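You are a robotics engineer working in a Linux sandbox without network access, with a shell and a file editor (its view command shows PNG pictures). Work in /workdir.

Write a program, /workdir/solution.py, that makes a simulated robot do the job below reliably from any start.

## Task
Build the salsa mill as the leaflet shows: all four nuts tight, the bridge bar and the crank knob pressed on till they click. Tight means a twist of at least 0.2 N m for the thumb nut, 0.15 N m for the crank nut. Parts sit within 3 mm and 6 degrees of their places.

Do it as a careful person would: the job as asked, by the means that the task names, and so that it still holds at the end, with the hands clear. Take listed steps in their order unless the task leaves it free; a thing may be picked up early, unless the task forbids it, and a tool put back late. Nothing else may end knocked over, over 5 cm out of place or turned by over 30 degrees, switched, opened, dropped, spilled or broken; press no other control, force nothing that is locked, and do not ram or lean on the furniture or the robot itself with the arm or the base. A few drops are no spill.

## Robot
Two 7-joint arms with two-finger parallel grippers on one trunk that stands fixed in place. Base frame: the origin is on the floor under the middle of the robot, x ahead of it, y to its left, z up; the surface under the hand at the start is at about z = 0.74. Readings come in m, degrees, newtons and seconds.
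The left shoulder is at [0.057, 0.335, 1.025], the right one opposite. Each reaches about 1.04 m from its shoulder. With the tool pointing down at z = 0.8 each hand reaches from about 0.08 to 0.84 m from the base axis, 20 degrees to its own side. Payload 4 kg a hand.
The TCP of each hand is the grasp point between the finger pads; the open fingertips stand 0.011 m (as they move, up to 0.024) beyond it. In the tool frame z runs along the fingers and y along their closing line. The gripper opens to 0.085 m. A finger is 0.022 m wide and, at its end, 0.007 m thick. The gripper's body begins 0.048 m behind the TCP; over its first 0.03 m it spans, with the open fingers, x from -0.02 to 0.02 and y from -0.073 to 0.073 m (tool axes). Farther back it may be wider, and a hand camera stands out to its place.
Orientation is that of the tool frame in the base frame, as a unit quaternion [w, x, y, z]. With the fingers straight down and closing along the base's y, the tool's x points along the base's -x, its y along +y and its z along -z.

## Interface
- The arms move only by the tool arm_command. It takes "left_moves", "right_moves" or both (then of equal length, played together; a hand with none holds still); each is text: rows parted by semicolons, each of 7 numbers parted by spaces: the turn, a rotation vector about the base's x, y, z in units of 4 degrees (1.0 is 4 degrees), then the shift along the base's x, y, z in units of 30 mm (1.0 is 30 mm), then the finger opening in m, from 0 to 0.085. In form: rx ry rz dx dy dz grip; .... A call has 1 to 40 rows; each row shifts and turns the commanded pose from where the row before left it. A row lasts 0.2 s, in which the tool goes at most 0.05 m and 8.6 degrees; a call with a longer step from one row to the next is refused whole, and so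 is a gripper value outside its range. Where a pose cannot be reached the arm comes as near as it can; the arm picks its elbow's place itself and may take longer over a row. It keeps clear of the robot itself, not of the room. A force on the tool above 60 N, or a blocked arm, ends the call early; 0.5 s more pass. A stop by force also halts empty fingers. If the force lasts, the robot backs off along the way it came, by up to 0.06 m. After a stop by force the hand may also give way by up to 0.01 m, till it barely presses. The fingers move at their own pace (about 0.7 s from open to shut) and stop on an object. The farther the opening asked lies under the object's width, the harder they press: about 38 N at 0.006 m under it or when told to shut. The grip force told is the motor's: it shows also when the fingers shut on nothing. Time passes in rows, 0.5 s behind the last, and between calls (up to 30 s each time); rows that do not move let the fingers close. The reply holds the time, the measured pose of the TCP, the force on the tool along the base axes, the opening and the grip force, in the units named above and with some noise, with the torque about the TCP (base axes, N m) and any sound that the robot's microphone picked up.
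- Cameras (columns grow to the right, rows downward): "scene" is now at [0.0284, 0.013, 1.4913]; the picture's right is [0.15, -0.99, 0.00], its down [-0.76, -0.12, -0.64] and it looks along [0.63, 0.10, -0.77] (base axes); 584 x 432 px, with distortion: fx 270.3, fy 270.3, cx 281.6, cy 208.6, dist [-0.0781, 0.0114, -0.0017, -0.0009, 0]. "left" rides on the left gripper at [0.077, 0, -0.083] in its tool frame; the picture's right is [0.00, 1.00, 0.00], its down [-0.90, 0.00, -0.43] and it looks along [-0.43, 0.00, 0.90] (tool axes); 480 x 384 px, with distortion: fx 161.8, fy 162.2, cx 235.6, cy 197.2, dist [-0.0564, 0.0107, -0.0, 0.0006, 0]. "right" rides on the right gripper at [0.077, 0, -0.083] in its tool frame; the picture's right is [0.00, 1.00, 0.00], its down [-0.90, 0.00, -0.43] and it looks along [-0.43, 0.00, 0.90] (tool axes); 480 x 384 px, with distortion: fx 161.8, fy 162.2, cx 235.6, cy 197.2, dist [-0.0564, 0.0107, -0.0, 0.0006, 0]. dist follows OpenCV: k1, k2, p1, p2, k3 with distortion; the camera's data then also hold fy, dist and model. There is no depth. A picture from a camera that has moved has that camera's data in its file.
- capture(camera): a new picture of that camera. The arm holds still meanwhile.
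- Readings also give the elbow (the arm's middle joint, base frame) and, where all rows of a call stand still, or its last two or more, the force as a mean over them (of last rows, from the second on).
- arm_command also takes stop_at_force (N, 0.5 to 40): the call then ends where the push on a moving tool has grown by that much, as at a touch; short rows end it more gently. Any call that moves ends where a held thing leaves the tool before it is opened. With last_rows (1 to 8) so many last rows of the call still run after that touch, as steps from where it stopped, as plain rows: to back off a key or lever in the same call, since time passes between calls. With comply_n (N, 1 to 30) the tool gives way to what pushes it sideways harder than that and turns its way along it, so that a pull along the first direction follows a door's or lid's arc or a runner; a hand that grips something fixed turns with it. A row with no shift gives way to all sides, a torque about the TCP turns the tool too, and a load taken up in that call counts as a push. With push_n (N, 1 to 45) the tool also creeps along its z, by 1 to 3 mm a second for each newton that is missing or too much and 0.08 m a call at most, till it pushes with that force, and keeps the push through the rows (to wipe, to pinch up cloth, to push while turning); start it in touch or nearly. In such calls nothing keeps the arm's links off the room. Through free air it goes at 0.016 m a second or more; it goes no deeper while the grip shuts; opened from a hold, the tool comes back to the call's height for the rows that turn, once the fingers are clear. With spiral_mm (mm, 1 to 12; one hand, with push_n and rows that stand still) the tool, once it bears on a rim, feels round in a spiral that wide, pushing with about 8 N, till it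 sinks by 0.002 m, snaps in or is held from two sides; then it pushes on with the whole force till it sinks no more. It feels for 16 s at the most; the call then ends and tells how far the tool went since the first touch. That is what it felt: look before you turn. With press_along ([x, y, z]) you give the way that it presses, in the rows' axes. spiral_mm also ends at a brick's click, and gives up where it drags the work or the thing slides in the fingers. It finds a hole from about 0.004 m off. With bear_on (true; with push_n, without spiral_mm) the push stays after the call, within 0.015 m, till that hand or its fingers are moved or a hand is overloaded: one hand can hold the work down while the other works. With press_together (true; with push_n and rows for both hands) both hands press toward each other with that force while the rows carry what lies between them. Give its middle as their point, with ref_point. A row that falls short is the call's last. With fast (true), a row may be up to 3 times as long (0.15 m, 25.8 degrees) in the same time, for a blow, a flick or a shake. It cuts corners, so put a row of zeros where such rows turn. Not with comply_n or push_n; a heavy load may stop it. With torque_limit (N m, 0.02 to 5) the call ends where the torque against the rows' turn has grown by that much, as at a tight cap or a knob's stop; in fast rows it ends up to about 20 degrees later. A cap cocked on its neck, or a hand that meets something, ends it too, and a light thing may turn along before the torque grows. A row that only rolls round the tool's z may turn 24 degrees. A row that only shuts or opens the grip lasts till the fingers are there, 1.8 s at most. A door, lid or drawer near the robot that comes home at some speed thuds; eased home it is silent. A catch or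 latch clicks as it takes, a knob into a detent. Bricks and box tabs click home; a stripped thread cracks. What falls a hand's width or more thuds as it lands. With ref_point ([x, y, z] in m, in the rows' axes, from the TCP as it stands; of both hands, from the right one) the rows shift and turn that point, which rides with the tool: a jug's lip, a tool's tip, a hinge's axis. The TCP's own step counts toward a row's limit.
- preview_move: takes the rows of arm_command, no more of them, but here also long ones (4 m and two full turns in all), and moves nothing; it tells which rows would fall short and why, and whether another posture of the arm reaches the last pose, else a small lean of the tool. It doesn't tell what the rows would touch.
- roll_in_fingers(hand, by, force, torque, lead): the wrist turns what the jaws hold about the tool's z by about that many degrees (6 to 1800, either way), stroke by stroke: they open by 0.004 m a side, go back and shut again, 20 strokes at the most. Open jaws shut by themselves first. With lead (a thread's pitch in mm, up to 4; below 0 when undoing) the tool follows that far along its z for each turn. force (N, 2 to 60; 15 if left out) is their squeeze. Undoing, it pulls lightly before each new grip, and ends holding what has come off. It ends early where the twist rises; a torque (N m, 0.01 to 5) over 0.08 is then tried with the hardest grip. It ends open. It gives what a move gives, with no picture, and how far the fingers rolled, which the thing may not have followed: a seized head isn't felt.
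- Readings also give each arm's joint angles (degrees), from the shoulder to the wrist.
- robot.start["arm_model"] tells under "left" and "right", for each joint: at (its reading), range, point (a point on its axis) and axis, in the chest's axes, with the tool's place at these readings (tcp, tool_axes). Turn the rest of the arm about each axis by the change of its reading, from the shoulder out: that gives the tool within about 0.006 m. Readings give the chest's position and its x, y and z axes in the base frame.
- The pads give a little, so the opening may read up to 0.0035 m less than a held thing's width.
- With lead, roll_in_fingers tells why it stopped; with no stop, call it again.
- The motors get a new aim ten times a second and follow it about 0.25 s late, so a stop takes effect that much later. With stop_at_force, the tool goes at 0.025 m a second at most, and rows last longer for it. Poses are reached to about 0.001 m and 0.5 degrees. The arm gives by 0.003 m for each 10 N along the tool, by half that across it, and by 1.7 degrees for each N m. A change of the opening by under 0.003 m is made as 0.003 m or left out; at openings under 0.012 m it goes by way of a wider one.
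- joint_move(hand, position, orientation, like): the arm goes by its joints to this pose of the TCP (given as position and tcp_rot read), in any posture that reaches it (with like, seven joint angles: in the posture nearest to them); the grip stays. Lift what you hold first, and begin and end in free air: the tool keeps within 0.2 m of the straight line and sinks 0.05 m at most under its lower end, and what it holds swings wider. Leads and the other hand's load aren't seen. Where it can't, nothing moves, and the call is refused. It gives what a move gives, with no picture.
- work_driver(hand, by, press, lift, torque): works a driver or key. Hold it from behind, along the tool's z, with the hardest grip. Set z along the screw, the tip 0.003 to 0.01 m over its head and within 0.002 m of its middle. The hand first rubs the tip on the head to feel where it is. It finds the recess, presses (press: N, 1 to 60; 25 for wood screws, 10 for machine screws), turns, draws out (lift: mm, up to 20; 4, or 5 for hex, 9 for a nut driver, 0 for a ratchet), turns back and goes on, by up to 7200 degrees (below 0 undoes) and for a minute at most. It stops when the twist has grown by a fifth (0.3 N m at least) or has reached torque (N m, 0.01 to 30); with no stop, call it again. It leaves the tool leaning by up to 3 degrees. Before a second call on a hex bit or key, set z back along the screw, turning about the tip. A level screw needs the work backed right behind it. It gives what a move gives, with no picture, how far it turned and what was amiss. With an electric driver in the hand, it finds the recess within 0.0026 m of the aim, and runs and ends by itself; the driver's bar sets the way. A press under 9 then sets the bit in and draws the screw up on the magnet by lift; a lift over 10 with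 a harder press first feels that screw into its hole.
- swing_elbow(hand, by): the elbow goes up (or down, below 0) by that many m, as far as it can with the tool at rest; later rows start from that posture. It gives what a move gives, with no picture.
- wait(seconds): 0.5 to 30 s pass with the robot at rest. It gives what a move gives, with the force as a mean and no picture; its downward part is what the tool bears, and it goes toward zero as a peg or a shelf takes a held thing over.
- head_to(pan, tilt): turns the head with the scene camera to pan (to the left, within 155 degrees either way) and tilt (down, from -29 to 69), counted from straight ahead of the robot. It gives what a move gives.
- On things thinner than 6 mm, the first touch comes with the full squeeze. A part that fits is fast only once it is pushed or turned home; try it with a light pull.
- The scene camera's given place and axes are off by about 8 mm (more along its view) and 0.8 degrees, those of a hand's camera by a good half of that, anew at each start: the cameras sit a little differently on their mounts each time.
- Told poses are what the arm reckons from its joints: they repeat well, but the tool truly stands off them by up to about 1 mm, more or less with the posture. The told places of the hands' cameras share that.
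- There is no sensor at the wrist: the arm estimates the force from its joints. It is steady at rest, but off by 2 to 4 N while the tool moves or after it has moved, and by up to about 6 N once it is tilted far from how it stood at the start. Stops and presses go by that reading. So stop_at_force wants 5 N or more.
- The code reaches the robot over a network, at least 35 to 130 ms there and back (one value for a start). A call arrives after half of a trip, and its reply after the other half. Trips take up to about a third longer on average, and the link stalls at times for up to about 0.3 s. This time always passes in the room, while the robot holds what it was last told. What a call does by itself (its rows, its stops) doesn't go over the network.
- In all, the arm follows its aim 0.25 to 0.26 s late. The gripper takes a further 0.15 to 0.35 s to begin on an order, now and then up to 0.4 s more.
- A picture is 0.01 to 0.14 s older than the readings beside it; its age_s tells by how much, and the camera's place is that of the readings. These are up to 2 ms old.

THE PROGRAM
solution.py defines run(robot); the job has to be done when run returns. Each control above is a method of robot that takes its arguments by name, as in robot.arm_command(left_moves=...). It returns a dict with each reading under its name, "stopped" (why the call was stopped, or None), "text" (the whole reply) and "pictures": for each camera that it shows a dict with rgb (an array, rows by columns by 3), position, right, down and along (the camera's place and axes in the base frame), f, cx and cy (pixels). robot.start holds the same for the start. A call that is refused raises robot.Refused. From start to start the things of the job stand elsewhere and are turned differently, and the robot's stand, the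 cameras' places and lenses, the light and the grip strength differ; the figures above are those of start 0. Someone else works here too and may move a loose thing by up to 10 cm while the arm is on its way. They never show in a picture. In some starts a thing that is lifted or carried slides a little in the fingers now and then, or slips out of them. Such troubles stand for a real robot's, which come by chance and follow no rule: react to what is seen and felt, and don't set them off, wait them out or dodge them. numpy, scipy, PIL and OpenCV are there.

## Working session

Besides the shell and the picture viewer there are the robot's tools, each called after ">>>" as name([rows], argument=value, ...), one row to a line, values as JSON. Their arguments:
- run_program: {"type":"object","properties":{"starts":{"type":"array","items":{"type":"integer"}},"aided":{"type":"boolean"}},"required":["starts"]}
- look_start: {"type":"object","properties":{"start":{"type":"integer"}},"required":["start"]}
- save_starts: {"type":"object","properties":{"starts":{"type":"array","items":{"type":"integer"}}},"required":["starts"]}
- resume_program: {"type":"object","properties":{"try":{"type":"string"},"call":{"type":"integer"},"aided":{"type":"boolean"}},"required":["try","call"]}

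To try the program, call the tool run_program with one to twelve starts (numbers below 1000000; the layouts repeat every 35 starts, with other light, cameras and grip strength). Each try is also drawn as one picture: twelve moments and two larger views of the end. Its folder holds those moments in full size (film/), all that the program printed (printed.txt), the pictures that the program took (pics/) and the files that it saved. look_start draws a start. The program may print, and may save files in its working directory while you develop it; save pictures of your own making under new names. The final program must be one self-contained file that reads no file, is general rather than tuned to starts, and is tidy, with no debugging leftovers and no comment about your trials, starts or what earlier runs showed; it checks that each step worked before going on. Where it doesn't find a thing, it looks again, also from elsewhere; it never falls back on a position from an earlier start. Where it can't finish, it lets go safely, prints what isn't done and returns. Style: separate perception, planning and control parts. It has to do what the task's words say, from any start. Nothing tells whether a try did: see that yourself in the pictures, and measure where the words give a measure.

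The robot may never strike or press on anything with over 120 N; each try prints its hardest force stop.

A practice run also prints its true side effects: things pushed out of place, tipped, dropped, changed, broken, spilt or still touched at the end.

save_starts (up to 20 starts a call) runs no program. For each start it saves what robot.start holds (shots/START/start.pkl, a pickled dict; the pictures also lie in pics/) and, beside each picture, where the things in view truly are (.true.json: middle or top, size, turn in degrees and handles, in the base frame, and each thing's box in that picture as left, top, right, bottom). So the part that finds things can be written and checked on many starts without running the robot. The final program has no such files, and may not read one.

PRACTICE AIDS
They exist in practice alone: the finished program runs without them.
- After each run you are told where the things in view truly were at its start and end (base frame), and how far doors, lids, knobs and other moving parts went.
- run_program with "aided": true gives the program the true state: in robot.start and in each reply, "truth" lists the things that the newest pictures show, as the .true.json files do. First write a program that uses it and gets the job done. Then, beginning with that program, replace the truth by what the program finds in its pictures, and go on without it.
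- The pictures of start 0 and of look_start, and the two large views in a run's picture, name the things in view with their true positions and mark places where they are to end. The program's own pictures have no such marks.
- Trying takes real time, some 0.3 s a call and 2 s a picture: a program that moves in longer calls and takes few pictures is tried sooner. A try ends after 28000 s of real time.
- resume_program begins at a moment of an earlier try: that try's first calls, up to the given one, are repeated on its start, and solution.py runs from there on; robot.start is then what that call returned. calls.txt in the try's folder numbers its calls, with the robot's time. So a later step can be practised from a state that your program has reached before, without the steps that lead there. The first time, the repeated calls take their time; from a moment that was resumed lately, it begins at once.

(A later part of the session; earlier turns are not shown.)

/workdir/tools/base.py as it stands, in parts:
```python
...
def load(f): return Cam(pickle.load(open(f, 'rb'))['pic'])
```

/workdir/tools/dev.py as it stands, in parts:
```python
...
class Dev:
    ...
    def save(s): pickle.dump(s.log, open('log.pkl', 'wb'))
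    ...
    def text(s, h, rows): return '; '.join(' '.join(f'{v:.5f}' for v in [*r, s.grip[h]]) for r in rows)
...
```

>>> resume_program(try="026_start55", call=797, aided=true)

```text
start 55: the program ran to its end; ended at 3580 s after 720 calls; force stops 0; side effects: mill crank is still touched; mill crank nut is still touched; picture: runs/030_start55/film.png
truly, at the start (base frame, m): mill base middle [0.695, 0.096, 0.814], turned 91.0 degrees; catch bowl middle [0.52, 0.107, 0.769], turned -81.0 degrees; mill leg middle [0.788, 0.272, 0.802], turned -95.0 degrees; mill leg middle [0.728, 0.278, 0.802], turned -95.0 degrees; mill leg middle [0.668, 0.284, 0.802], turned -95.0 degrees; carrier ring middle [0.736, 0.453, 0.772], turned -95.0 degrees; hopper middle [0.687, -0.14, 0.789], turned -90.0 degrees; sieve disc middle [0.543, -0.092, 0.765], turned -90.0 degrees; paddle rotor middle [0.542, -0.264, 0.795], turned -166.0 degrees; coil spring middle [0.421, 0.152, 0.751], turned 179.0 degrees; crank arm middle [0.45, -0.284, 0.78], turned -90.0 degrees; thumb nut middle [0.594, 0.427, 0.76], turned -145.0 degrees; thumb nut middle [0.405, 0.368, 0.748], turned 1.0 degrees; thumb nut middle [0.605, 0.366, 0.76], turned 37.0 degrees; bridge bar middle [0.45, -0.13, 0.768], turned -90.0 degrees; crank nut middle [0.644, -0.378, 0.748], turned -139.0 degrees
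truly, at the end (base frame, m): mill base middle [0.554, 0.089, 0.814], turned 96.0 degrees; catch bowl middle [0.554, 0.089, 0.789], turned -74.0 degrees; mill leg middle [0.587, 0.163, 0.81], turned -99.0 degrees; mill leg middle [0.601, 0.025, 0.81], turned -115.0 degrees; mill leg middle [0.475, 0.08, 0.81], turned -129.0 degrees; carrier ring middle [0.543, 0.087, 0.868], turned 96.0 degrees; hopper middle [0.555, 0.09, 0.885], turned -84.0 degrees; sieve disc middle [0.555, 0.09, 0.865], turned -67.0 degrees; paddle rotor middle [0.555, 0.091, 0.898], turned 22.0 degrees; coil spring middle [0.555, 0.091, 0.896], turned -58.0 degrees; crank arm middle [0.525, 0.08, 0.936], turned -159.0 degrees; thumb nut middle [0.586, 0.162, 0.876], turned 155.0 degrees; thumb nut middle [0.474, 0.08, 0.876], turned -56.0 degrees; thumb nut middle [0.601, 0.024, 0.876], turned -14.0 degrees; bridge bar middle [0.555, 0.09, 0.912], turned -84.0 degrees; crank nut middle [0.555, 0.091, 0.939], turned -144.0 degrees
start n4 rel6
slow 0.07 n4 rel6 -> 5T n-1 rel6 | undo 0.07:1T 0.11:24 n17 rel-2 | slack n4 rel6
slow 0.15 n7 rel7 -> 18T n-9 rel8 | undo 0.07:3T 0.11:1T 0.15:2T 0.2:24 n8 rel-2 | slack n3 rel5
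slow 0.27 n2 rel4 -> 78 n-69 rel8 | undo 0.07:2T 0.11:1T 0.15:24 n-45 rel8 | slack n-3 rel7
slow 0.4 n-2 rel6 -> 52T n-37 rel7 | undo 0.07:2T 0.11:9T 0.15:24 n-7 rel5 | slack n-1 rel5
slow None n-1 rel5 -> 77 n-55 rel5 | undo 0.07:3T 0.11:1T 0.15:4T 0.2:14T 0.27:11T 0.35:24 n-5 rel4 | slack n-4 rel5
roll 0.27:146.0T n-166 rel8 | undo 0.07:0T 0.11:4T 0.15:1T 0.2:6T 0.27:3T 0.35:2T n-164 rel8 | slack n-3 rel5
roll 0.27:147.0T n-166 rel5 0.27:2.0T n-168 rel5 | undo 0.07:1T 0.11:1T 0.15:2T 0.2:1T 0.27:6T 0.35:8T n-163 rel5 | slack n-3 rel2
roll 0.27:172.0T n-166 rel8 0.27:2.0T n-173 rel8 0.35:2.0T n-180 rel8 | undo 0.07:4T 0.11:2T 0.15:2T 0.2:3T 0.27:1T 0.35:4T n-178 rel8 | slack n-4 rel4
roll 0.27:172.0T n-167 rel9 0.27:2.0T n-174 rel8 0.45:8.0T n176 rel8 | undo 0.07:2T 0.11:1T 0.15:2T 0.2:4T 0.27:4T 0.35:7T n177 rel8 | slack n-3 rel7
push 20 0 129 n-68 rel-1, 3T n-74 rel0, 77T n-150 rel-1, | undo 0.07:0T 0.11:1T 0.15:2T 0.2:9T 0.27:3T 0.35:24 n-128 rel-1
push 20 20 96T n-33 rel0, 63T n-96 rel-1, nip n-111 rel0 | undo 0.07:2T 0.11:2T 0.15:2T 0.2:3T 0.27:18T 0.35:24 n-73 rel-1
push 35 20 73T n-16 rel-1, 26T n-38 rel0, nip n-49 rel0 | undo 0.07:1T 0.11:2T 0.15:4T 0.2:24 n-23 rel0
push 35 39 68T n-1 rel-1, 11T n-7 rel-1, nip n-25 rel-1 | undo 0.07:0T 0.11:24 n-4 rel-1
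push 20 39 69T n-8 rel0, 129 n-131 rel0, 3T n-137 rel0, nip n-170 rel-1 | undo 0.07:0T 0.11:4T 0.15:3T 0.2:6T 0.27:9T 0.35:11T n14 rel-1
```

```bash
cd /workdir; grep "^==" runs/030_start55/trace.txt | cut -c1-60; grep -n "push=" runs/030_start55/trace.txt | cut -c1-150 | tail -42; sed -n 50,57p src/c_models.py; sed -n 66,79p src/c_models.py; grep -n "def crank_holds" -A22 src/n_plan.py
```

```text
== #0 [2987/2] start n4 rel6
== #33 [3236/3] slow 0.07 n4 rel6 -> 5T n-1 rel6 | undo 0.07
== #68 [3502/3] slow 0.15 n7 rel7 -> 18T n-9 rel8 | undo 0.0
== #94 [3703/3] slow 0.27 n2 rel4 -> 78 n-69 rel8 | undo 0.0
== #120 [3879/3] slow 0.4 n-2 rel6 -> 52T n-37 rel7 | undo 0
== #141 [4048/4] slow None n-1 rel5 -> 77 n-55 rel5 | undo 0
== #178 [4372/4] roll 0.27:146.0T n-166 rel8 | undo 0.07:0T 
== #217 [4849/4] roll 0.27:147.0T n-166 rel5 0.27:2.0T n-168
== #266 [5653/5] roll 0.27:172.0T n-166 rel8 0.27:2.0T n-173
== #307 [6293/6] roll 0.27:172.0T n-167 rel9 0.27:2.0T n-174
== #366 [6687/6] push 20 0 129 n-68 rel-1, 3T n-74 rel0, 77T
== #433 [7159/7] push 20 20 96T n-33 rel0, 63T n-96 rel-1, n
== #490 [7566/7] push 35 20 73T n-16 rel-1, 26T n-38 rel0, n
== #545 [8032/8] push 35 39 68T n-1 rel-1, 11T n-7 rel-1, ni
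== #613 [8704/8] push 20 39 69T n-8 rel0, 129 n-131 rel0, 3T
341:#331 t=3027 r arm_24 push=20 bear=True p=(555.6 87.4 960.6) F=[-6.7, -3.7, 19.9] Tz=0.04 w=27.5 q=[33, 55, -25, 38, 20, 90, 62] 
343:#333 t=3033 r arm_24 push=20 torq=0.27 p=(555.8 87.5 959.6) F=[-6.2, -4.2, 19.7] Tz=-0.02 w=27.5 q=[39, 52, -1, 40, 0, 88, -59] 
351:#341 t=3050 r arm_24 push=20 bear=True p=(556.1 86.3 961.3) F=[-2.7, -3.5, 20.3] Tz=-0.06 w=28.0 q=[34, 54, -21, 39, 17, 89, 63] 
352:#342 t=3052 r arm_24 push=20 torq=0.27 p=(555.9 85.8 961.2) F=[0.9, 0.7, 0.3] Tz=-0.07 w=28.0 q=[34, 54, -20, 39, 17, 89, 61] ['stopped in row 7 (
360:#350 t=3066 r arm_24 push=20 bear=True p=(555.9 87.0 960.7) F=[-2.0, -3.1, 20.7] Tz=0.16 w=27.5 q=[34, 54, -21, 39, 17, 89, 63] 
361:#351 t=3072 r arm_24 push=20 torq=0.27 p=(554.8 87.1 960.6) F=[0.2, -0.8, 0.4] Tz=0.01 w=27.5 q=[38, 52, -6, 40, 5, 87, -10] ['stopped in row 17 (
409:#398 t=3157 r arm_24 push=20 bear=True p=(555.7 87.3 961.3) F=[-4.0, -0.9, 20.6] Tz=0.18 w=27.2 q=[33, 54, -22, 39, 18, 89, 63] 
411:#400 t=3163 r arm_24 push=20 torq=0.27 p=(555.6 86.9 961.1) F=[0.3, -0.4, -0.2] Tz=-0.23 w=27.2 q=[38, 52, -4, 40, 4, 88, -28] ['stopped in row 20
419:#408 t=3179 r arm_24 push=20 bear=True p=(555.7 87.8 961.8) F=[-5.4, -4.5, 19.5] Tz=-0.04 w=27.2 q=[34, 53, -19, 40, 16, 88, 64] 
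420:#409 t=3183 r arm_24 push=20 torq=0.27 p=(556.1 87.6 961.4) F=[-1.0, -0.2, -0.1] Tz=0.01 w=27.2 q=[38, 53, -8, 40, 6, 88, 4] ['stopped in row 15 (
428:#417 t=3198 r arm_24 push=20 bear=True p=(555.7 87.8 960.8) F=[-3.8, -2.7, 20.8] Tz=-0.1 w=27.2 q=[36, 53, -12, 40, 9, 88, 31] 
429:#418 t=3203 r arm_24 push=20 p=(555.7 87.8 960.4) F=[-3.1, -3.4, 20.8] Tz=0.23 w=27.2 q=[37, 52, -8, 40, 7, 87, 13] 
469:#457 t=3277 r arm_24 push=35 bear=True p=(555.9 86.8 960.8) F=[-6.6, -6.8, 35.1] Tz=-0.08 w=28.0 q=[34, 53, -19, 40, 15, 87, 63] 
471:#459 t=3284 r arm_24 push=35 torq=0.27 p=(555.7 87.4 955.1) F=[-2.4, -1.2, 1.0] Tz=-0.05 w=27.5 q=[38, 52, -6, 43, 4, 85, -5] ['stopped in row 17 
479:#467 t=3299 r arm_24 push=35 bear=True p=(555.8 87.2 959.3) F=[-6.3, -7.1, 34.7] Tz=-0.08 w=27.2 q=[35, 53, -17, 41, 14, 87, 64] 
480:#468 t=3302 r arm_24 push=35 torq=0.27 p=(555.8 87.6 955.8) F=[-2.0, -1.2, -1.1] Tz=0.12 w=26.9 q=[36, 53, -12, 41, 10, 86, 40] ['stopped in row 1
488:#476 t=3316 r arm_24 push=35 bear=True p=(556.2 89.2 955.5) F=[-6.8, -6.1, 34.3] Tz=0.03 w=27.2 q=[36, 53, -11, 41, 8, 86, 32] 
489:#477 t=3321 r arm_24 push=35 p=(556.0 87.7 954.8) F=[-5.7, -6.2, 35.8] Tz=0.66 w=27.2 q=[37, 52, -7, 42, 5, 86, 14] 
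527:#514 t=3384 r arm_24 push=35 bear=True p=(555.7 87.3 960.6) F=[-5.1, -7.2, 35.5] Tz=0.07 w=28.0 q=[35, 53, -17, 41, 14, 87, 64] 
529:#516 t=3389 r arm_24 push=35 torq=0.27 p=(557.1 87.4 954.9) F=[-2.0, -0.8, 0.0] Tz=0.21 w=27.2 q=[38, 53, -4, 40, 3, 87, 1] ['stopped in row 16 (r
537:#524 t=3405 r arm_24 push=35 bear=True p=(555.8 86.8 960.1) F=[-5.0, -5.9, 34.7] Tz=-0.15 w=28.0 q=[35, 52, -15, 42, 12, 86, 64] 
538:#525 t=3407 r arm_24 push=35 torq=0.27 p=(555.9 86.8 956.4) F=[-1.1, -0.7, 0.1] Tz=-0.1 w=27.5 q=[36, 52, -13, 42, 10, 86, 54] ['stopped in row 8 
546:#533 t=3421 r arm_24 push=35 bear=True p=(556.2 87.3 959.9) F=[-5.9, -5.9, 34.8] Tz=0.13 w=28.0 q=[37, 52, -9, 41, 8, 86, 32] 
547:#534 t=3426 r arm_24 push=35 p=(556.6 86.8 954.9) F=[-4.9, -7.8, 35.4] Tz=0.19 w=27.2 q=[39, 52, -2, 41, 2, 86, -4] 
583:#569 t=3485 r arm_24 push=20 bear=True p=(555.8 86.9 961.5) F=[-3.6, -4.2, 19.4] Tz=-0.08 w=27.5 q=[36, 53, -15, 40, 12, 88, 64] 
585:#571 t=3491 r arm_24 push=20 torq=0.27 p=(556.3 87.0 960.7) F=[0.9, 0.2, -0.2] Tz=-0.1 w=27.2 q=[39, 52, -3, 41, 2, 87, 0] ['stopped in row 17 (ri
593:#579 t=3507 r arm_24 push=20 bear=True p=(555.7 86.7 961.5) F=[-2.8, -3.4, 19.8] Tz=0.25 w=28.0 q=[36, 53, -14, 40, 11, 88, 65] 
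594:#580 t=3512 r arm_24 push=20 torq=0.27 p=(556.1 86.7 960.7) F=[-4.6, -4.5, 19.3] Tz=0.15 w=28.0 q=[43, 52, 10, 40, -7, 88, -56] 
602:#588 t=3530 r arm_24 push=20 bear=True p=(555.1 87.4 960.6) F=[-4.0, -2.2, 19.5] Tz=-0.03 w=28.0 q=[36, 53, -12, 39, 10, 89, 66] 
603:#589 t=3532 r arm_24 push=20 torq=0.27 p=(555.4 88.1 960.3) F=[0.2, 2.6, 0.4] Tz=-0.3 w=28.0 q=[37, 53, -12, 39, 9, 88, 63] ['stopped in row 7 (ri
611:#597 t=3546 r arm_24 push=20 bear=True p=(555.8 86.9 961.0) F=[-4.5, -3.6, 20.1] Tz=0.12 w=27.5 q=[38, 53, -7, 39, 6, 88, 33] 
612:#598 t=3552 r arm_24 push=20 p=(555.8 86.4 960.7) F=[-3.5, -4.8, 21.0] Tz=0.47 w=27.5 q=[40, 52, 0, 40, 0, 88, -3] 
BOWL = Kind("bowl", "white", Shape([
    Lathe([(0, 0), (36, 0), (50, 30), (50, 58), (46.4, 58), (46.4, 30), (31, 6), (0, 6)])], step=3), rests=(0, 65, 180))
LEG = Kind("leg", "brown", Shape([tube(4.7, 10.8, 0, 100)]), rests=(0, 90), count=3, either_end=True)
RING = Kind("ring", "red", Shape([
    Lathe([(55, 0), (71, 0), (71, 8), (57, 8), (55, 6)]), *[tube(5, 12.6, 0, 8, at) for at in RODS],
    *[Box((x, y, 12), (6, 5, 8)) for x in (-67, 67) for y in (-10, 10)]], step=2.5),
    period=360, roundish=True)
THUMB_NUT = Kind("thumb nut", "brass", nut_shape(4.4, 12.5), rests=(0, 90, 180), count=3)
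ROTOR = Kind("rotor", "yellow", Shape([
    Lathe([(9.3, 0), (13, 0), (13, 30), (0, 30), (0, 26), (9.3, 26)]), pin(6.2, 30, 66), Box((0, 0, 70), (8, 8, 8)),
    pin(2.4, 74, 86, chamfer=0.7), *PADDLES.bodies]), period=180, rests=(0, (90, 90)))
SPRING = Kind("spring", "steel", Shape([tube(7.4, 9.8, 0, 22)], step=1.2), rests=(0, 90), either_end=True)
BAR = Kind("bar", "red", Shape([Box((0, 0, 4), (180, 26, 8))],
                               [pin(7.5, 0, 8), *[pin(3.7, 0, 8, (x, 0)) for x in (-80, 80)]]),
           period=180, rests=(0, (90, 90)), either_end=True, slender=True)
CRANK = Kind("crank", "white", Shape([Box((32, 0, 4), (86, 22, 8)), pin(3.7, 8, 32, (64, 0), 1)],
                                     [Box((0, 0, 4), (9.3, 9.3, 8))], step=1.5),
             period=360, rests=(0, (99, 90), (99, -90), 162), slender=True)
KNOB = Kind("knob", "red", Shape([
    Lathe([(4.5, 0), (10.3, 0), (10.8, 23), (14, 33), (14, 38), (8.5, 44), (0, 44), (0, 26), (4.5, 26)])], step=1.5),
    rests=(83.6, 0, 180))
CRANK_NUT = Kind("crank nut", "black", nut_shape(3.6, 13.2), rests=(0, 90, 180))
310:    def crank_holds(self, crank):
311-        """(cost, arm, tool) for fingers that straddle the pin of a crank at this pose from outside, best first."""
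312-        options = []
313-        for arm, swing, lean in itertools.product(self.arms, (0, -15, 15, -30, 30), (55, 65)):
314-            outward = heading(crank.yaw + swing)
315-            R = tool_rotation(azimuth(outward) + 180, lean_toward(-outward, lean))
316-            tool = backed_off(Pose(crank.apply(np.array([64, 0, 22]) * MM), R), 0.012)
317-            cost = (self.strain(arm, tool) + self.strain(arm, backed_off(tool, 0.05)) + abs(swing) / 25 + lean / 50
318-                    + abs(wrap(azimuth(outward) - 105 * arm.side)) / 40)
319-            options.append((cost, arm, tool))
320-        return sorted(options, key=lambda option: option[0])
321-
322-    def ring_yaws(self, base):
323-        """The ring's yaws on the base that leave the crank where one hand can hold it, best first."""
324-        costs = {yaw: self.crank_holds(base.pose @ upright(UP * 0.181, yaw))[0][0] for yaw in (0, 120, 240)}
325-        return [yaw for yaw in sorted(costs, key=costs.get) if costs[yaw] <= min(costs.values()) + 0.7]
326-
327-    def mill_site(self, base):
328-        """Where the base should stand for upright hands to reach all its nuts; None if they do so already."""
329-        def spare_reach(points, z):
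330-            wrists = np.concatenate([points, np.full((*points.shape[:-1], 1), z)], axis=-1)
331-            return np.array([arm.reach.longest - norm(wrists + UP * arm.reach.hand - arm.reach.shoulder, axis=-1)
332-                             for arm in self.arms])
```

View /workdir/runs/030_start55/film.png

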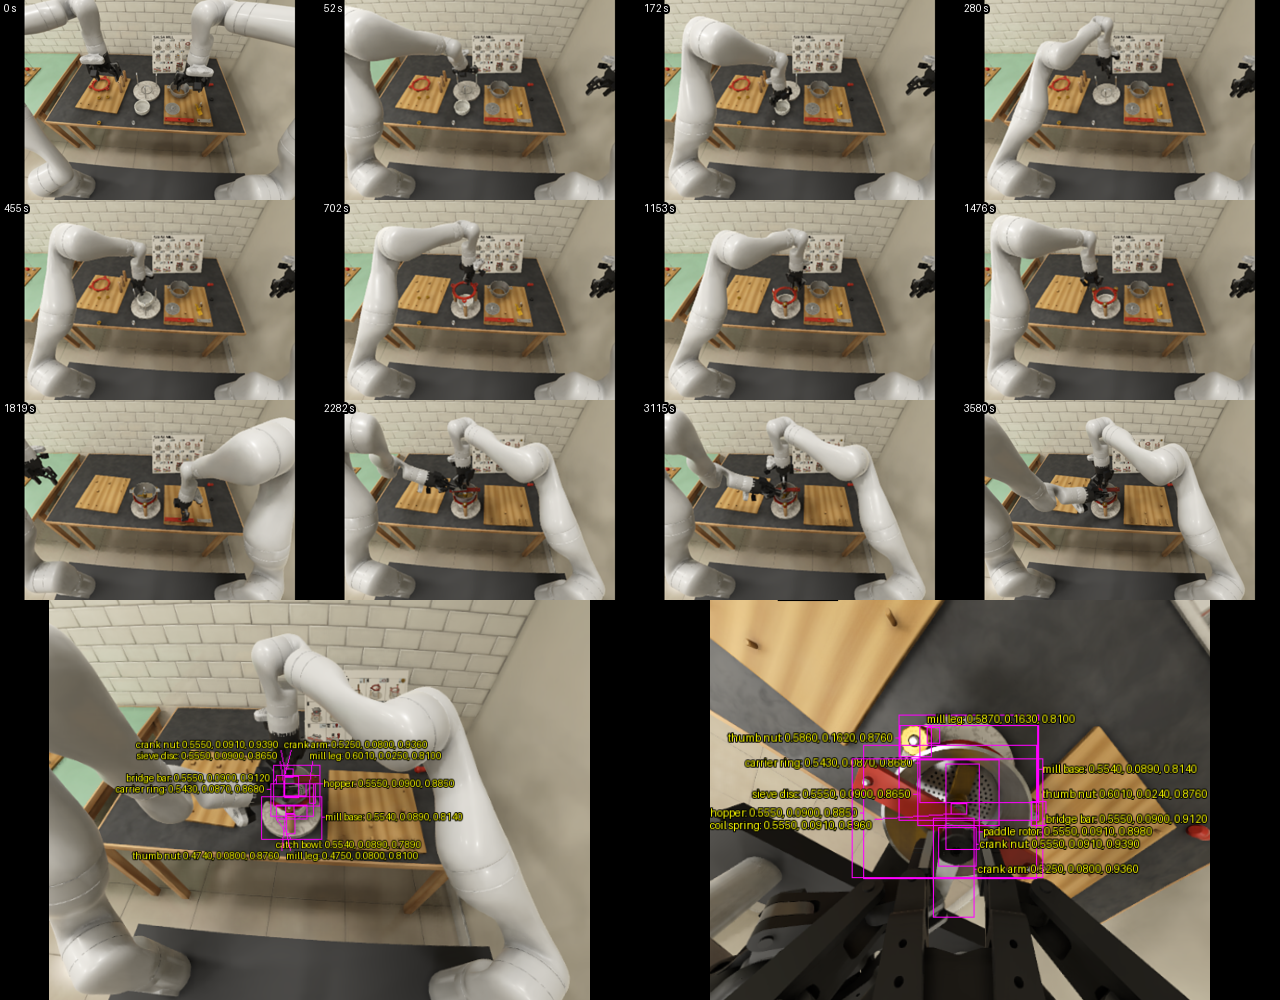

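```bash
cd /workdir; ls runs/030_start55 runs/030_start55/pics | head -14; ls runs/030_start55/pics | wc -l; grep -n " l arm" runs/030_start55/trace.txt | cut -c1-170
```

```text
runs/030_start55:
calls.txt
film
film.png
pics
printed.txt
solution.py
trace.txt

runs/030_start55/pics:
1000_right.json
1000_right.png
1009_right.json
1009_right.png
214
342:#332 t=3028 l arm_2  p=(501.3 125.2 952.9) F=[-1.4, -1.5, 3.7] Tz=0.05 w=9.9 q=[14, 30, 28, 121, -84, 69, -38] 
410:#399 t=3158 l arm_2  p=(494.7 114.0 952.9) F=[-0.4, -0.6, 2.6] Tz=-0.2 w=9.9 q=[17, 27, 27, 127, -92, 63, -37] 
470:#458 t=3278 l arm_2  p=(490.9 105.8 952.8) F=[-0.6, -1.5, 4.8] Tz=0.16 w=9.9 q=[21, 25, 26, 132, -101, 57, -35] 
528:#515 t=3386 l arm_2  p=(489.2 98.2 953.3) F=[-0.5, -2.0, 4.1] Tz=0.14 w=9.9 q=[28, 23, 28, 136, -113, 52, -33] 
584:#570 t=3486 l arm_2  p=(489.6 90.6 953.7) F=[-1.3, -1.2, 5.0] Tz=0.29 w=9.9 q=[38, 22, 32, 140, -126, 49, -31] 
```

```bash
cd /workdir; python3 - <<'EOF'
import glob, json, re, numpy as np
from PIL import Image, ImageDraw
fs = sorted(glob.glob('runs/030_start55/pics/*_right.png'), key=lambda f: int(re.search(r'(\d+)_right', f).group(1)))
fs = [f for f in fs if int(re.search(r'(\d+)_right', f).group(1)) >= 798]
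print(len(fs))
pick = fs[:66:5][:12]
M = Image.new('RGB', (4 * 320, 3 * 256))
for i, f in enumerate(pick):
    im = Image.open(f).convert('RGB'); j = json.load(open(f[:-4] + '.json'))
    az = np.degrees(np.arctan2(-j['down'][1], -j['down'][0]))
    im = im.resize((320, 256)); ImageDraw.Draw(im).text((4, 4), f"{f.split('/')[-1]} up={az:.0f}", fill='yellow')
    M.paste(im, (i % 4 * 320, i // 4 * 256))
M.save('view/m.png')
EOF
grep -n " l arm" runs/026_start55/trace.txt | sed -n '1,400p' | awk -F'#' '{split($2,a," "); if (a[1]>775 && a[1]<800) print}' | cut -c1-150 | tail -4
```

```text
107
1013:#785 t=2091 l arm_7 stop=12 p=(532.7 176.6 961.3) F=[-0.6, -1.1, 3.8] Tz=-0.16 w=34.7 q=[9, 34, 31, 109, -75, 78, -40] 
1014:#786 t=2092 l arm_4 stop=12 p=(535.7 166.0 954.6) F=[0.5, -0.8, 2.4] Tz=-0.11 w=34.7 q=[9, 35, 30, 110, -77, 77, -39] 
1015:#787 t=2094 l arm_3 stop=12 p=(538.0 160.3 950.7) F=[-0.5, -0.4, 3.2] Tz=-0.05 w=34.7 q=[10, 36, 30, 110, -77, 76, -40] 
1016:#788 t=2095 l arm_1  p=(538.1 160.6 950.6) F=[-0.9, -0.7, 2.9] Tz=-0.06 w=9.9 q=[10, 35, 30, 110, -78, 76, -40] 
```

View /workdir/view/m.png

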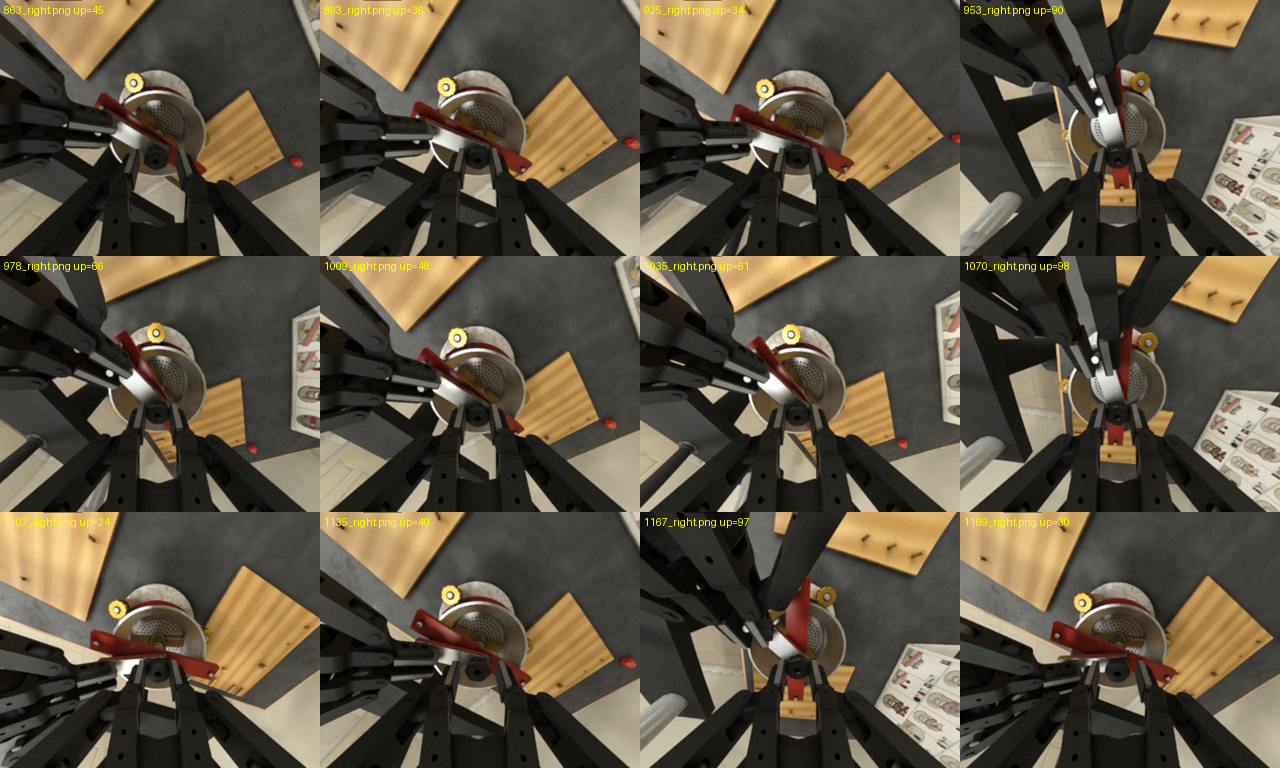

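```bash
cd /workdir; for b in c d e f; do echo "== $b"; grep -n "def reseat_crank\|def square_crank\|def centre\|def true_crank\|def fasten_crank\|def unskew" -A3 src_backup_$b/*.py | cut -c1-190; done; grep -h "^==" runs/024_start22/trace.txt 2>/dev/null | grep " X " | cut -c1-200 | head -20; cat runs/024_start22/printed.txt | cut -c1-260 | head -30; grep -h " X " runs/025_start{39,40,42}/trace.txt | cut -c1-170 | head -30
```

```text
== c
src_backup_c/q_skills.py:300:    def reseat_crank(self, arm, holder, angle):
src_backup_c/q_skills.py-301-        """Turns the crank on its square and runs the slack nut down on it.
src_backup_c/q_skills.py-302-
src_backup_c/q_skills.py-303-        The hand bears on the nut all the while, so that friction keeps the shaft from turning along.
--
src_backup_c/r_job.py:140:    def fasten_crank(self, crank, nut):
src_backup_c/r_job.py-141-        """Tightens the crank nut; slackens it and starts anew while that leaves the crank askew on its square."""
src_backup_c/r_job.py-142-        def slacken():
src_backup_c/r_job.py-143-            with self.hands.at_nut(nut, nut.pose, crank) as (arm, _, _):
== d
src_backup_d/q_skills.py:300:    def reseat_crank(self, arm, holder, angle):
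src_backup_d/q_skills.py-301-        """Turns the crank on its square and runs the slack nut down on it.
src_backup_d/q_skills.py-302-
src_backup_d/q_skills.py-303-        The hand bears on the nut meanwhile, so that friction keeps the shaft from turning along.
--
src_backup_d/r_job.py:140:    def fasten_crank(self, crank, nut):
src_backup_d/r_job.py-141-        """Tightens the crank nut; slackens it and starts anew while that leaves the crank askew on its square."""
src_backup_d/r_job.py-142-        def slacken():
src_backup_d/r_job.py-143-            with self.hands.at_nut(nut, nut.pose, crank) as (arm, _, _):
== e
src_backup_e/q_skills.py:305:    def reseat_crank(self, arm, holder, angle):
src_backup_e/q_skills.py-306-        """Turns the crank on its square and runs the slack nut down on it.
src_backup_e/q_skills.py-307-
src_backup_e/q_skills.py-308-        The hand bears on the nut meanwhile, so that friction keeps the shaft from turning along.
--
src_backup_e/r_job.py:151:    def fasten_crank(self, crank, nut):
src_backup_e/r_job.py-152-        """Tightens the crank nut; slackens it and starts anew while that leaves the crank askew on its square."""
src_backup_e/r_job.py-153-        def slacken():
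src_backup_e/r_job.py-154-            with self.hands.at_nut(nut, nut.pose.p[2], crank) as (arm, _, _):
== f
src_backup_f/q_skills.py:305:    def reseat_crank(self, arm, holder, angle):
src_backup_f/q_skills.py-306-        """Turns the crank on its square and tightens the slack nut on it; tells whether that is tight.
src_backup_f/q_skills.py-307-
src_backup_f/q_skills.py-308-        The hand bears on the nut meanwhile, so that friction keeps the shaft from turning along.
--
src_backup_f/r_job.py:150:    def fasten_crank(self, crank, nut):
src_backup_f/r_job.py-151-        """Tightens the crank nut; slackens it and starts anew while that leaves the crank askew on its square."""
src_backup_f/r_job.py-152-        def slacken():
src_backup_f/r_job.py-153-            with self.hands.at_nut(nut, nut.pose.p[2], crank) as (arm, _, _):
[([0.453, 0.381, 0.748], [0.74, 0.756]), ([0.656, 0.512, 0.748], [0.74, 0.756]), ([0.702, 0.27, 0.76], [0.752, 0.768])]
home                   (0.8 0.2 0.6) 90 [0.8 0.4 1.8] (38.4)
A bear                 (1.0 0.3 0.4) 53 [-2.8  0.5 19.3] (26.0)
A roll                 (3.1 0.4 -0.6) 37 [-2. -1. 21.] (25.6)
A open                 (2.1 0.3 -1.1) 0 [-1.2 -0.8 -1.3] (38.4)
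A still                (2.1 0.3 -1.1) 0 [-1.4 -0.9 -1.3] (38.4)
A up30                 (0.9 -0.1 20.3) 0 [ 2.   0.3 -1.8] (38.4)
home                   (0.4 -0.4 0.2) 127 [0.3 0.4 1.5] (38.4)
B roll                 (3.8 0.5 -1.0) 37 [-0.1  0.3 20.3] (25.2)
B open                 (3.3 0.2 -1.5) 53 [-1.3 -1.  -0.8] (38.0)
B up30                 (0.3 0.5 19.3) 40 [ 0.  -1.1 -0.6] (38.0)
home                   (1.1 0.3 0.0) -113 [-0.7 -1.4  1.1] (38.0)
None
C stroke               (8.5 2.6 -7.0) 90 [ 5.2  2.9 18.9] (36.8)
C up30                 (0.5 0.4 11.7) -180 [ 1.4  0.4 -2.5] (38.7)
home                   (0.5 -0.1 0.7) -90 [ 0.1 -1.3  2. ] (38.7)
D bear                 (0.7 0.0 0.6) 53 [-4.5 -1.2 19.7] (25.2)
None
D stroke               (7.2 1.7 -7.0) 64 [ 4.1  1.  20.6] (38.7)
D up30                 (0.0 0.2 12.4) -180 [-0.4 -1.2 -3. ] (38.0)
home                   (-0.5 0.4 -0.2) -74 [ 0.1 -1.   0.2] (38.0)
E bear                 (-0.9 0.2 0.2) -53 [-8.  -0.2 20.1] (23.1)
E open                 (1.4 -0.4 -6.9) 0 [-0.8 -0.2  5.7] (37.6)
E up30                 (0.2 -0.4 21.5) -127 [-0.3 -1.  -1.4] (37.6)
home                   (0.0 -0.2 0.1) -127 [-0.5  0.6  1. ] (37.6)
== #762 [3856/174] X gauge 7.7 c-11 r-18 rel7 n17
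== #786 [4071/177] X gauge -4.4 c-9 r-4 rel-5 n-109
== #821 [4408/178] X reseat 4.4 c-8 r-3 rel-5 n-108 -> c-6 r-4 rel-2 n17
== #843 [4602/182] X gauge 8.7 c-7 r-15 rel8 n17
== #867 [4761/184] X gauge -4.6 c-5 r0 rel-5 n-108
== #902 [5027/185] X reseat 4.6 c-3 r2 rel-5 n-109 -> c-1 r1 rel-2 n18
== #924 [5221/190] X gauge 7.7 c-2 r-10 rel8 n17
== #948 [5407/192] X gauge -5.2 c0 r5 rel-5 n-109
== #983 [5659/193] X reseat 5.2 c0 r5 rel-5 n-107 -> c4 r6 rel-2 n21
== #1005 [5826/197] X gauge 7.8 c2 r-6 rel8 n17
== #1029 [5981/200] X gauge -5.1 c5 r10 rel-5 n-109
== #1055 [6135/201] X reseat 5.1 c6 r11 rel-5 n-109 -> c10 r11 rel-1 n142
== #799 [3733/182] X gauge 7.6 c-10 r-16 rel6 n-36
== #824 [3948/185] X gauge 0.3 c-6 r-5 rel-1 n-120
== #868 [4358/186] X reseat -0.3 c-6 r-6 rel0 n-119 -> c-10 r-10 rel0 n-19
== #890 [4517/190] X gauge 9.2 c-11 r-19 rel8 n-20
== #914 [4677/193] X gauge -9.8 c-9 r-3 rel-6 n-141
== #949 [4929/193] X reseat 9.8 c-6 r-6 rel0 n-141 -> c-1 r-7 rel6 n-19
== #971 [5100/197] X gauge 9.3 c-4 r-12 rel8 n-21
== #995 [5261/200] X gauge 0.8 c-2 r-2 rel0 n-120
== #1039 [5571/201] X reseat -0.8 c-2 r-1 rel-1 n-119 -> c-5 r-2 rel-3 n-4
== #1061 [5722/205] X gauge 7.6 c-8 r-16 rel8 n-20
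== #1085 [5876/207] X gauge -4.8 c-4 r1 rel-5 n-149
== #1120 [6073/208] X reseat 4.8 c-4 r1 rel-5 n-148 -> c-3 r1 rel-4 n-20
== #782 [3972/146] X gauge 5.2 c-5 r-10 rel5 n138
== #806 [4230/149] X gauge -6.0 c0 r5 rel-5 n14
== #841 [4513/150] X reseat 6.0 c0 r3 rel-3 n14 -> c4 r2 rel2 n151
== #863 [4711/154] X gauge 9.0 c2 r-8 rel10 n150
== #887 [4883/157] X gauge -5.3 c2 r7 rel-5 n24
== #922 [5166/158] X reseat 5.3 c2 r7 rel-5 n24 -> c6 r3 rel3 n152
```

```bash
cd /workdir; cat src/m_grasps.py | sed -n 1,45p; grep -n "def hand_at" -B3 -A28 src/*.py | cut -c1-150; grep -n "def upright_tools" -A24 src/n_plan.py; grep -n "def nut_is_down" -A16 src/h_scene.py; grep -n "def carried_by" -A6 src/h_scene.py
```

```text
# ======================================================================================
# Planning: grasps
# ======================================================================================

class Grasp:
    """A pose of the tool in a thing's frame, with the point that is pinched and the width there."""

    def __init__(self, tool, pinched, width, cost=0.0):
        self.tool, self.pinched, self.width, self.cost = tool, pinched, width, cost


def pinches(centre, closing, up, width, length, depths, leans, cost=0.0):
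    """Grasps that close on a line of this length, which runs along `up` through the centre.

    The fingers come from above or leaning about the closing direction, and their tips pass the centre by a depth.
    """
    centre, width = np.array(centre, float) * MM, width * MM
    line = centre + np.linspace(-0.5, 0.5, 21)[:, None] * length * MM * up
    for side, lean, (rank, depth) in itertools.product((1, -1), leans, enumerate(depths)):
        along = turn(closing, lean) @ -up
        R = np.array([cross(side * closing, along), side * closing, along]).T
        tips = Pose(centre + along * depth * MM, R)
        x, _, z = tips.local(line).T
        touching = ((np.abs(x) < 10.5 * MM) & (z < -MM) & (z > -0.036)).mean() * length
        if touching >= 4:
            yield Grasp(tips.shifted(-along * tip_depth(width)), centre, width,
                        cost + 0.5 * rank + max(1 - touching / min(length, 10), 0))


def round_pinches(centre, width, length, depths, most_lean=90, cost=0.0):
    leans = [lean for lean in range(-most_lean, most_lean + 1, 15) if lean > -180]
    for angle in range(0, 180, 15):
        yield from pinches(centre, heading(angle), UP, width, length, depths, leans, cost)


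def wall_pinches(radius, z, slope, width, length, depths, leans):
    for angle in range(0, 360, 10):
        swung = turn(heading(angle + 90), slope)
        yield from pinches(radius * heading(angle) + z * UP, swung @ heading(angle), swung @ UP, width, length, depths,
                           leans)


def end_pinches(height):
src/l_room.py-22-    return HandModel(opening_mm * MM)
src/l_room.py-23-
src/l_room.py-24-
src/l_room.py:25:def hand_at(opening):
src/l_room.py-26-    return hand_model(round(opening / MM))
src/l_room.py-27-
src/l_room.py-28-
src/l_room.py-29-class Room:
src/l_room.py-30-    """All that stands in a hand's way, as points and as a map of heights."""
src/l_room.py-31-
src/l_room.py-32-    CELL = 5 * MM
src/l_room.py-33-    LOW, SIZE = np.array([0.0, -1.0]), (260, 400)
src/l_room.py-34-
src/l_room.py-35-    def __init__(self, things):
src/l_room.py-36-        self.boards, clouds = [thing for thing in things if thing.kind.tone == "wood"], [np.zeros((0, 3))]
src/l_room.py-37-        for thing in things:
src/l_room.py-38-            cloud = thing.cloud
src/l_room.py-39-            if thing.kind is LEAFLET:
src/l_room.py-40-                cloud = np.vstack([cloud + thing.pose.R[:, 1] * side for side in (-0.04, 0.04)])
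src/l_room.py-41-            clouds.append(cloud[cloud[:, 2] > BOARD_Z + MM] if thing in self.boards else cloud)
src/l_room.py-42-        self.cloud = np.vstack(clouds)
src/l_room.py-43-        self.places = self.LOW + (np.stack(np.indices(self.SIZE), axis=-1) + 0.5) * self.CELL
src/l_room.py-44-        self.floor = np.full(self.SIZE, TABLE_Z)
src/l_room.py-45-        for board in self.boards:
src/l_room.py-46-            slab = board.kind.shape.bodies[0]
src/l_room.py-47-            offsets = (self.places - board.pose.apply(slab.pose.p)[:2]) @ board.pose.R[:2, :2]
src/l_room.py-48-            self.floor[(np.abs(offsets) < slab.half[:2]).all(2)] = BOARD_Z
src/l_room.py-49-        self.tops = self.floor.copy()
src/l_room.py-50-        np.maximum.at(self.tops, self.cells(self.cloud), self.cloud[:, 2])
src/l_room.py-51-        self.safe_tops = ndimage.maximum_filter(self.tops, 7) + 0.018
src/l_room.py-52-
src/l_room.py-53-    def cells(self, points):
249:    def upright_tools(self, point, opening, own, arms=None, yaws=None):
250-        """(cost, arm, tool) for the fingertips at a point with the tool upright, best first."""
251-        room = Room([thing for thing in self.scene.things if thing is not own])
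252-        options = []
253-        for arm, yaw in itertools.product(arms or self.arms, yaws or range(0, 360, 15)):
254-            tool = Pose(point + UP * tip_depth(opening), tool_rotation(yaw))
255-            cost = self.effort(arm, tool, 0.02) + abs(arm.reach.posture(tool)[4]) / 100
256-            if np.isfinite(cost):
257-                cost += self.crowding(room, tool, opening, opening, np.zeros((0, 3)), 2 * MM)
258-            options.append((cost + norm((point - arm.reach.shoulder)[:2]) * 5, arm, tool))
259-        return sorted((option for option in options if np.isfinite(option[0])), key=lambda option: option[0])
260-
261-    def nearest_arm(self, point):
262-        return min(self.arms, key=lambda arm: norm(point - arm.reach.shoulder))
263-
264-    def viewpoints(self, arm, point, distance, count, yaws=range(0, 360, 20)):
265-        """Poses in free air from which an arm's camera sees a point from well apart."""
266-        room, body = self.room(arm.load and arm.load.thing), arm.body(FULL_OPENING)
267-        outward, options = (point - arm.reach.shoulder) * [1, 1, 0], []
268-        for yaw, lean in itertools.product(yaws, (0,) if arm.load else (0, 20, 38)):
269-            tool = backed_off(Pose(point, tool_rotation(yaw, lean_toward(outward, lean))), distance)
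270-            lift = max(room.lift_needed(tool, body), 0)
271-            tool = tool.raised(lift)
272-            for pull in (0, 0.04, 0.08, 0.14):
273-                near = tool.shifted(-unit(outward) * pull)
159:    def nut_is_down(self, nut, goal, views):
160-        """Measures how high a nut stands on its thread; tells whether it is down at its goal."""
161-        fits = [refine(nut.kind.shape, goal.raised(rise * MM), views, looseness(1 * MM, 2 * MM, 1, 1),
162-                       blockers(nut, self.besides(nut))) for rise in (0, 3, 6)]
163-        nut.pose, score = max(fits, key=lambda fit: fit[1])
164-        note("nut", round(score, 2), mm(nut.pose.p - goal.p, 1))  #DEV
165-        return score > 0.35 and nut.pose.p[2] - goal.p[2] < 2 * MM
166-
167-    def refresh_neighbours(self, thing, views):
168-        """Sharpens the poses of the loose things next to one, as far as the views show them well."""
169-        for other in self.loose():
170-            if other is not thing and other.near(thing, 0.05):
171-                fit = fit_thing(other.kind, other.pose, views, self.besides(other))
172-                if fit.score > 0.6:
173-                    other.pose = fit.pose
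174-
175-    @property
56:    def carried_by(self, thing):
57-        """A thing and all that is built onto it."""
58-        return [thing] + [part for other in self.things if other.host is thing for part in self.carried_by(other)]
59-
60-    def besides(self, thing):
61-        left_out = self.carried_by(thing)
62-        return [other for other in self.things if other not in left_out]
```

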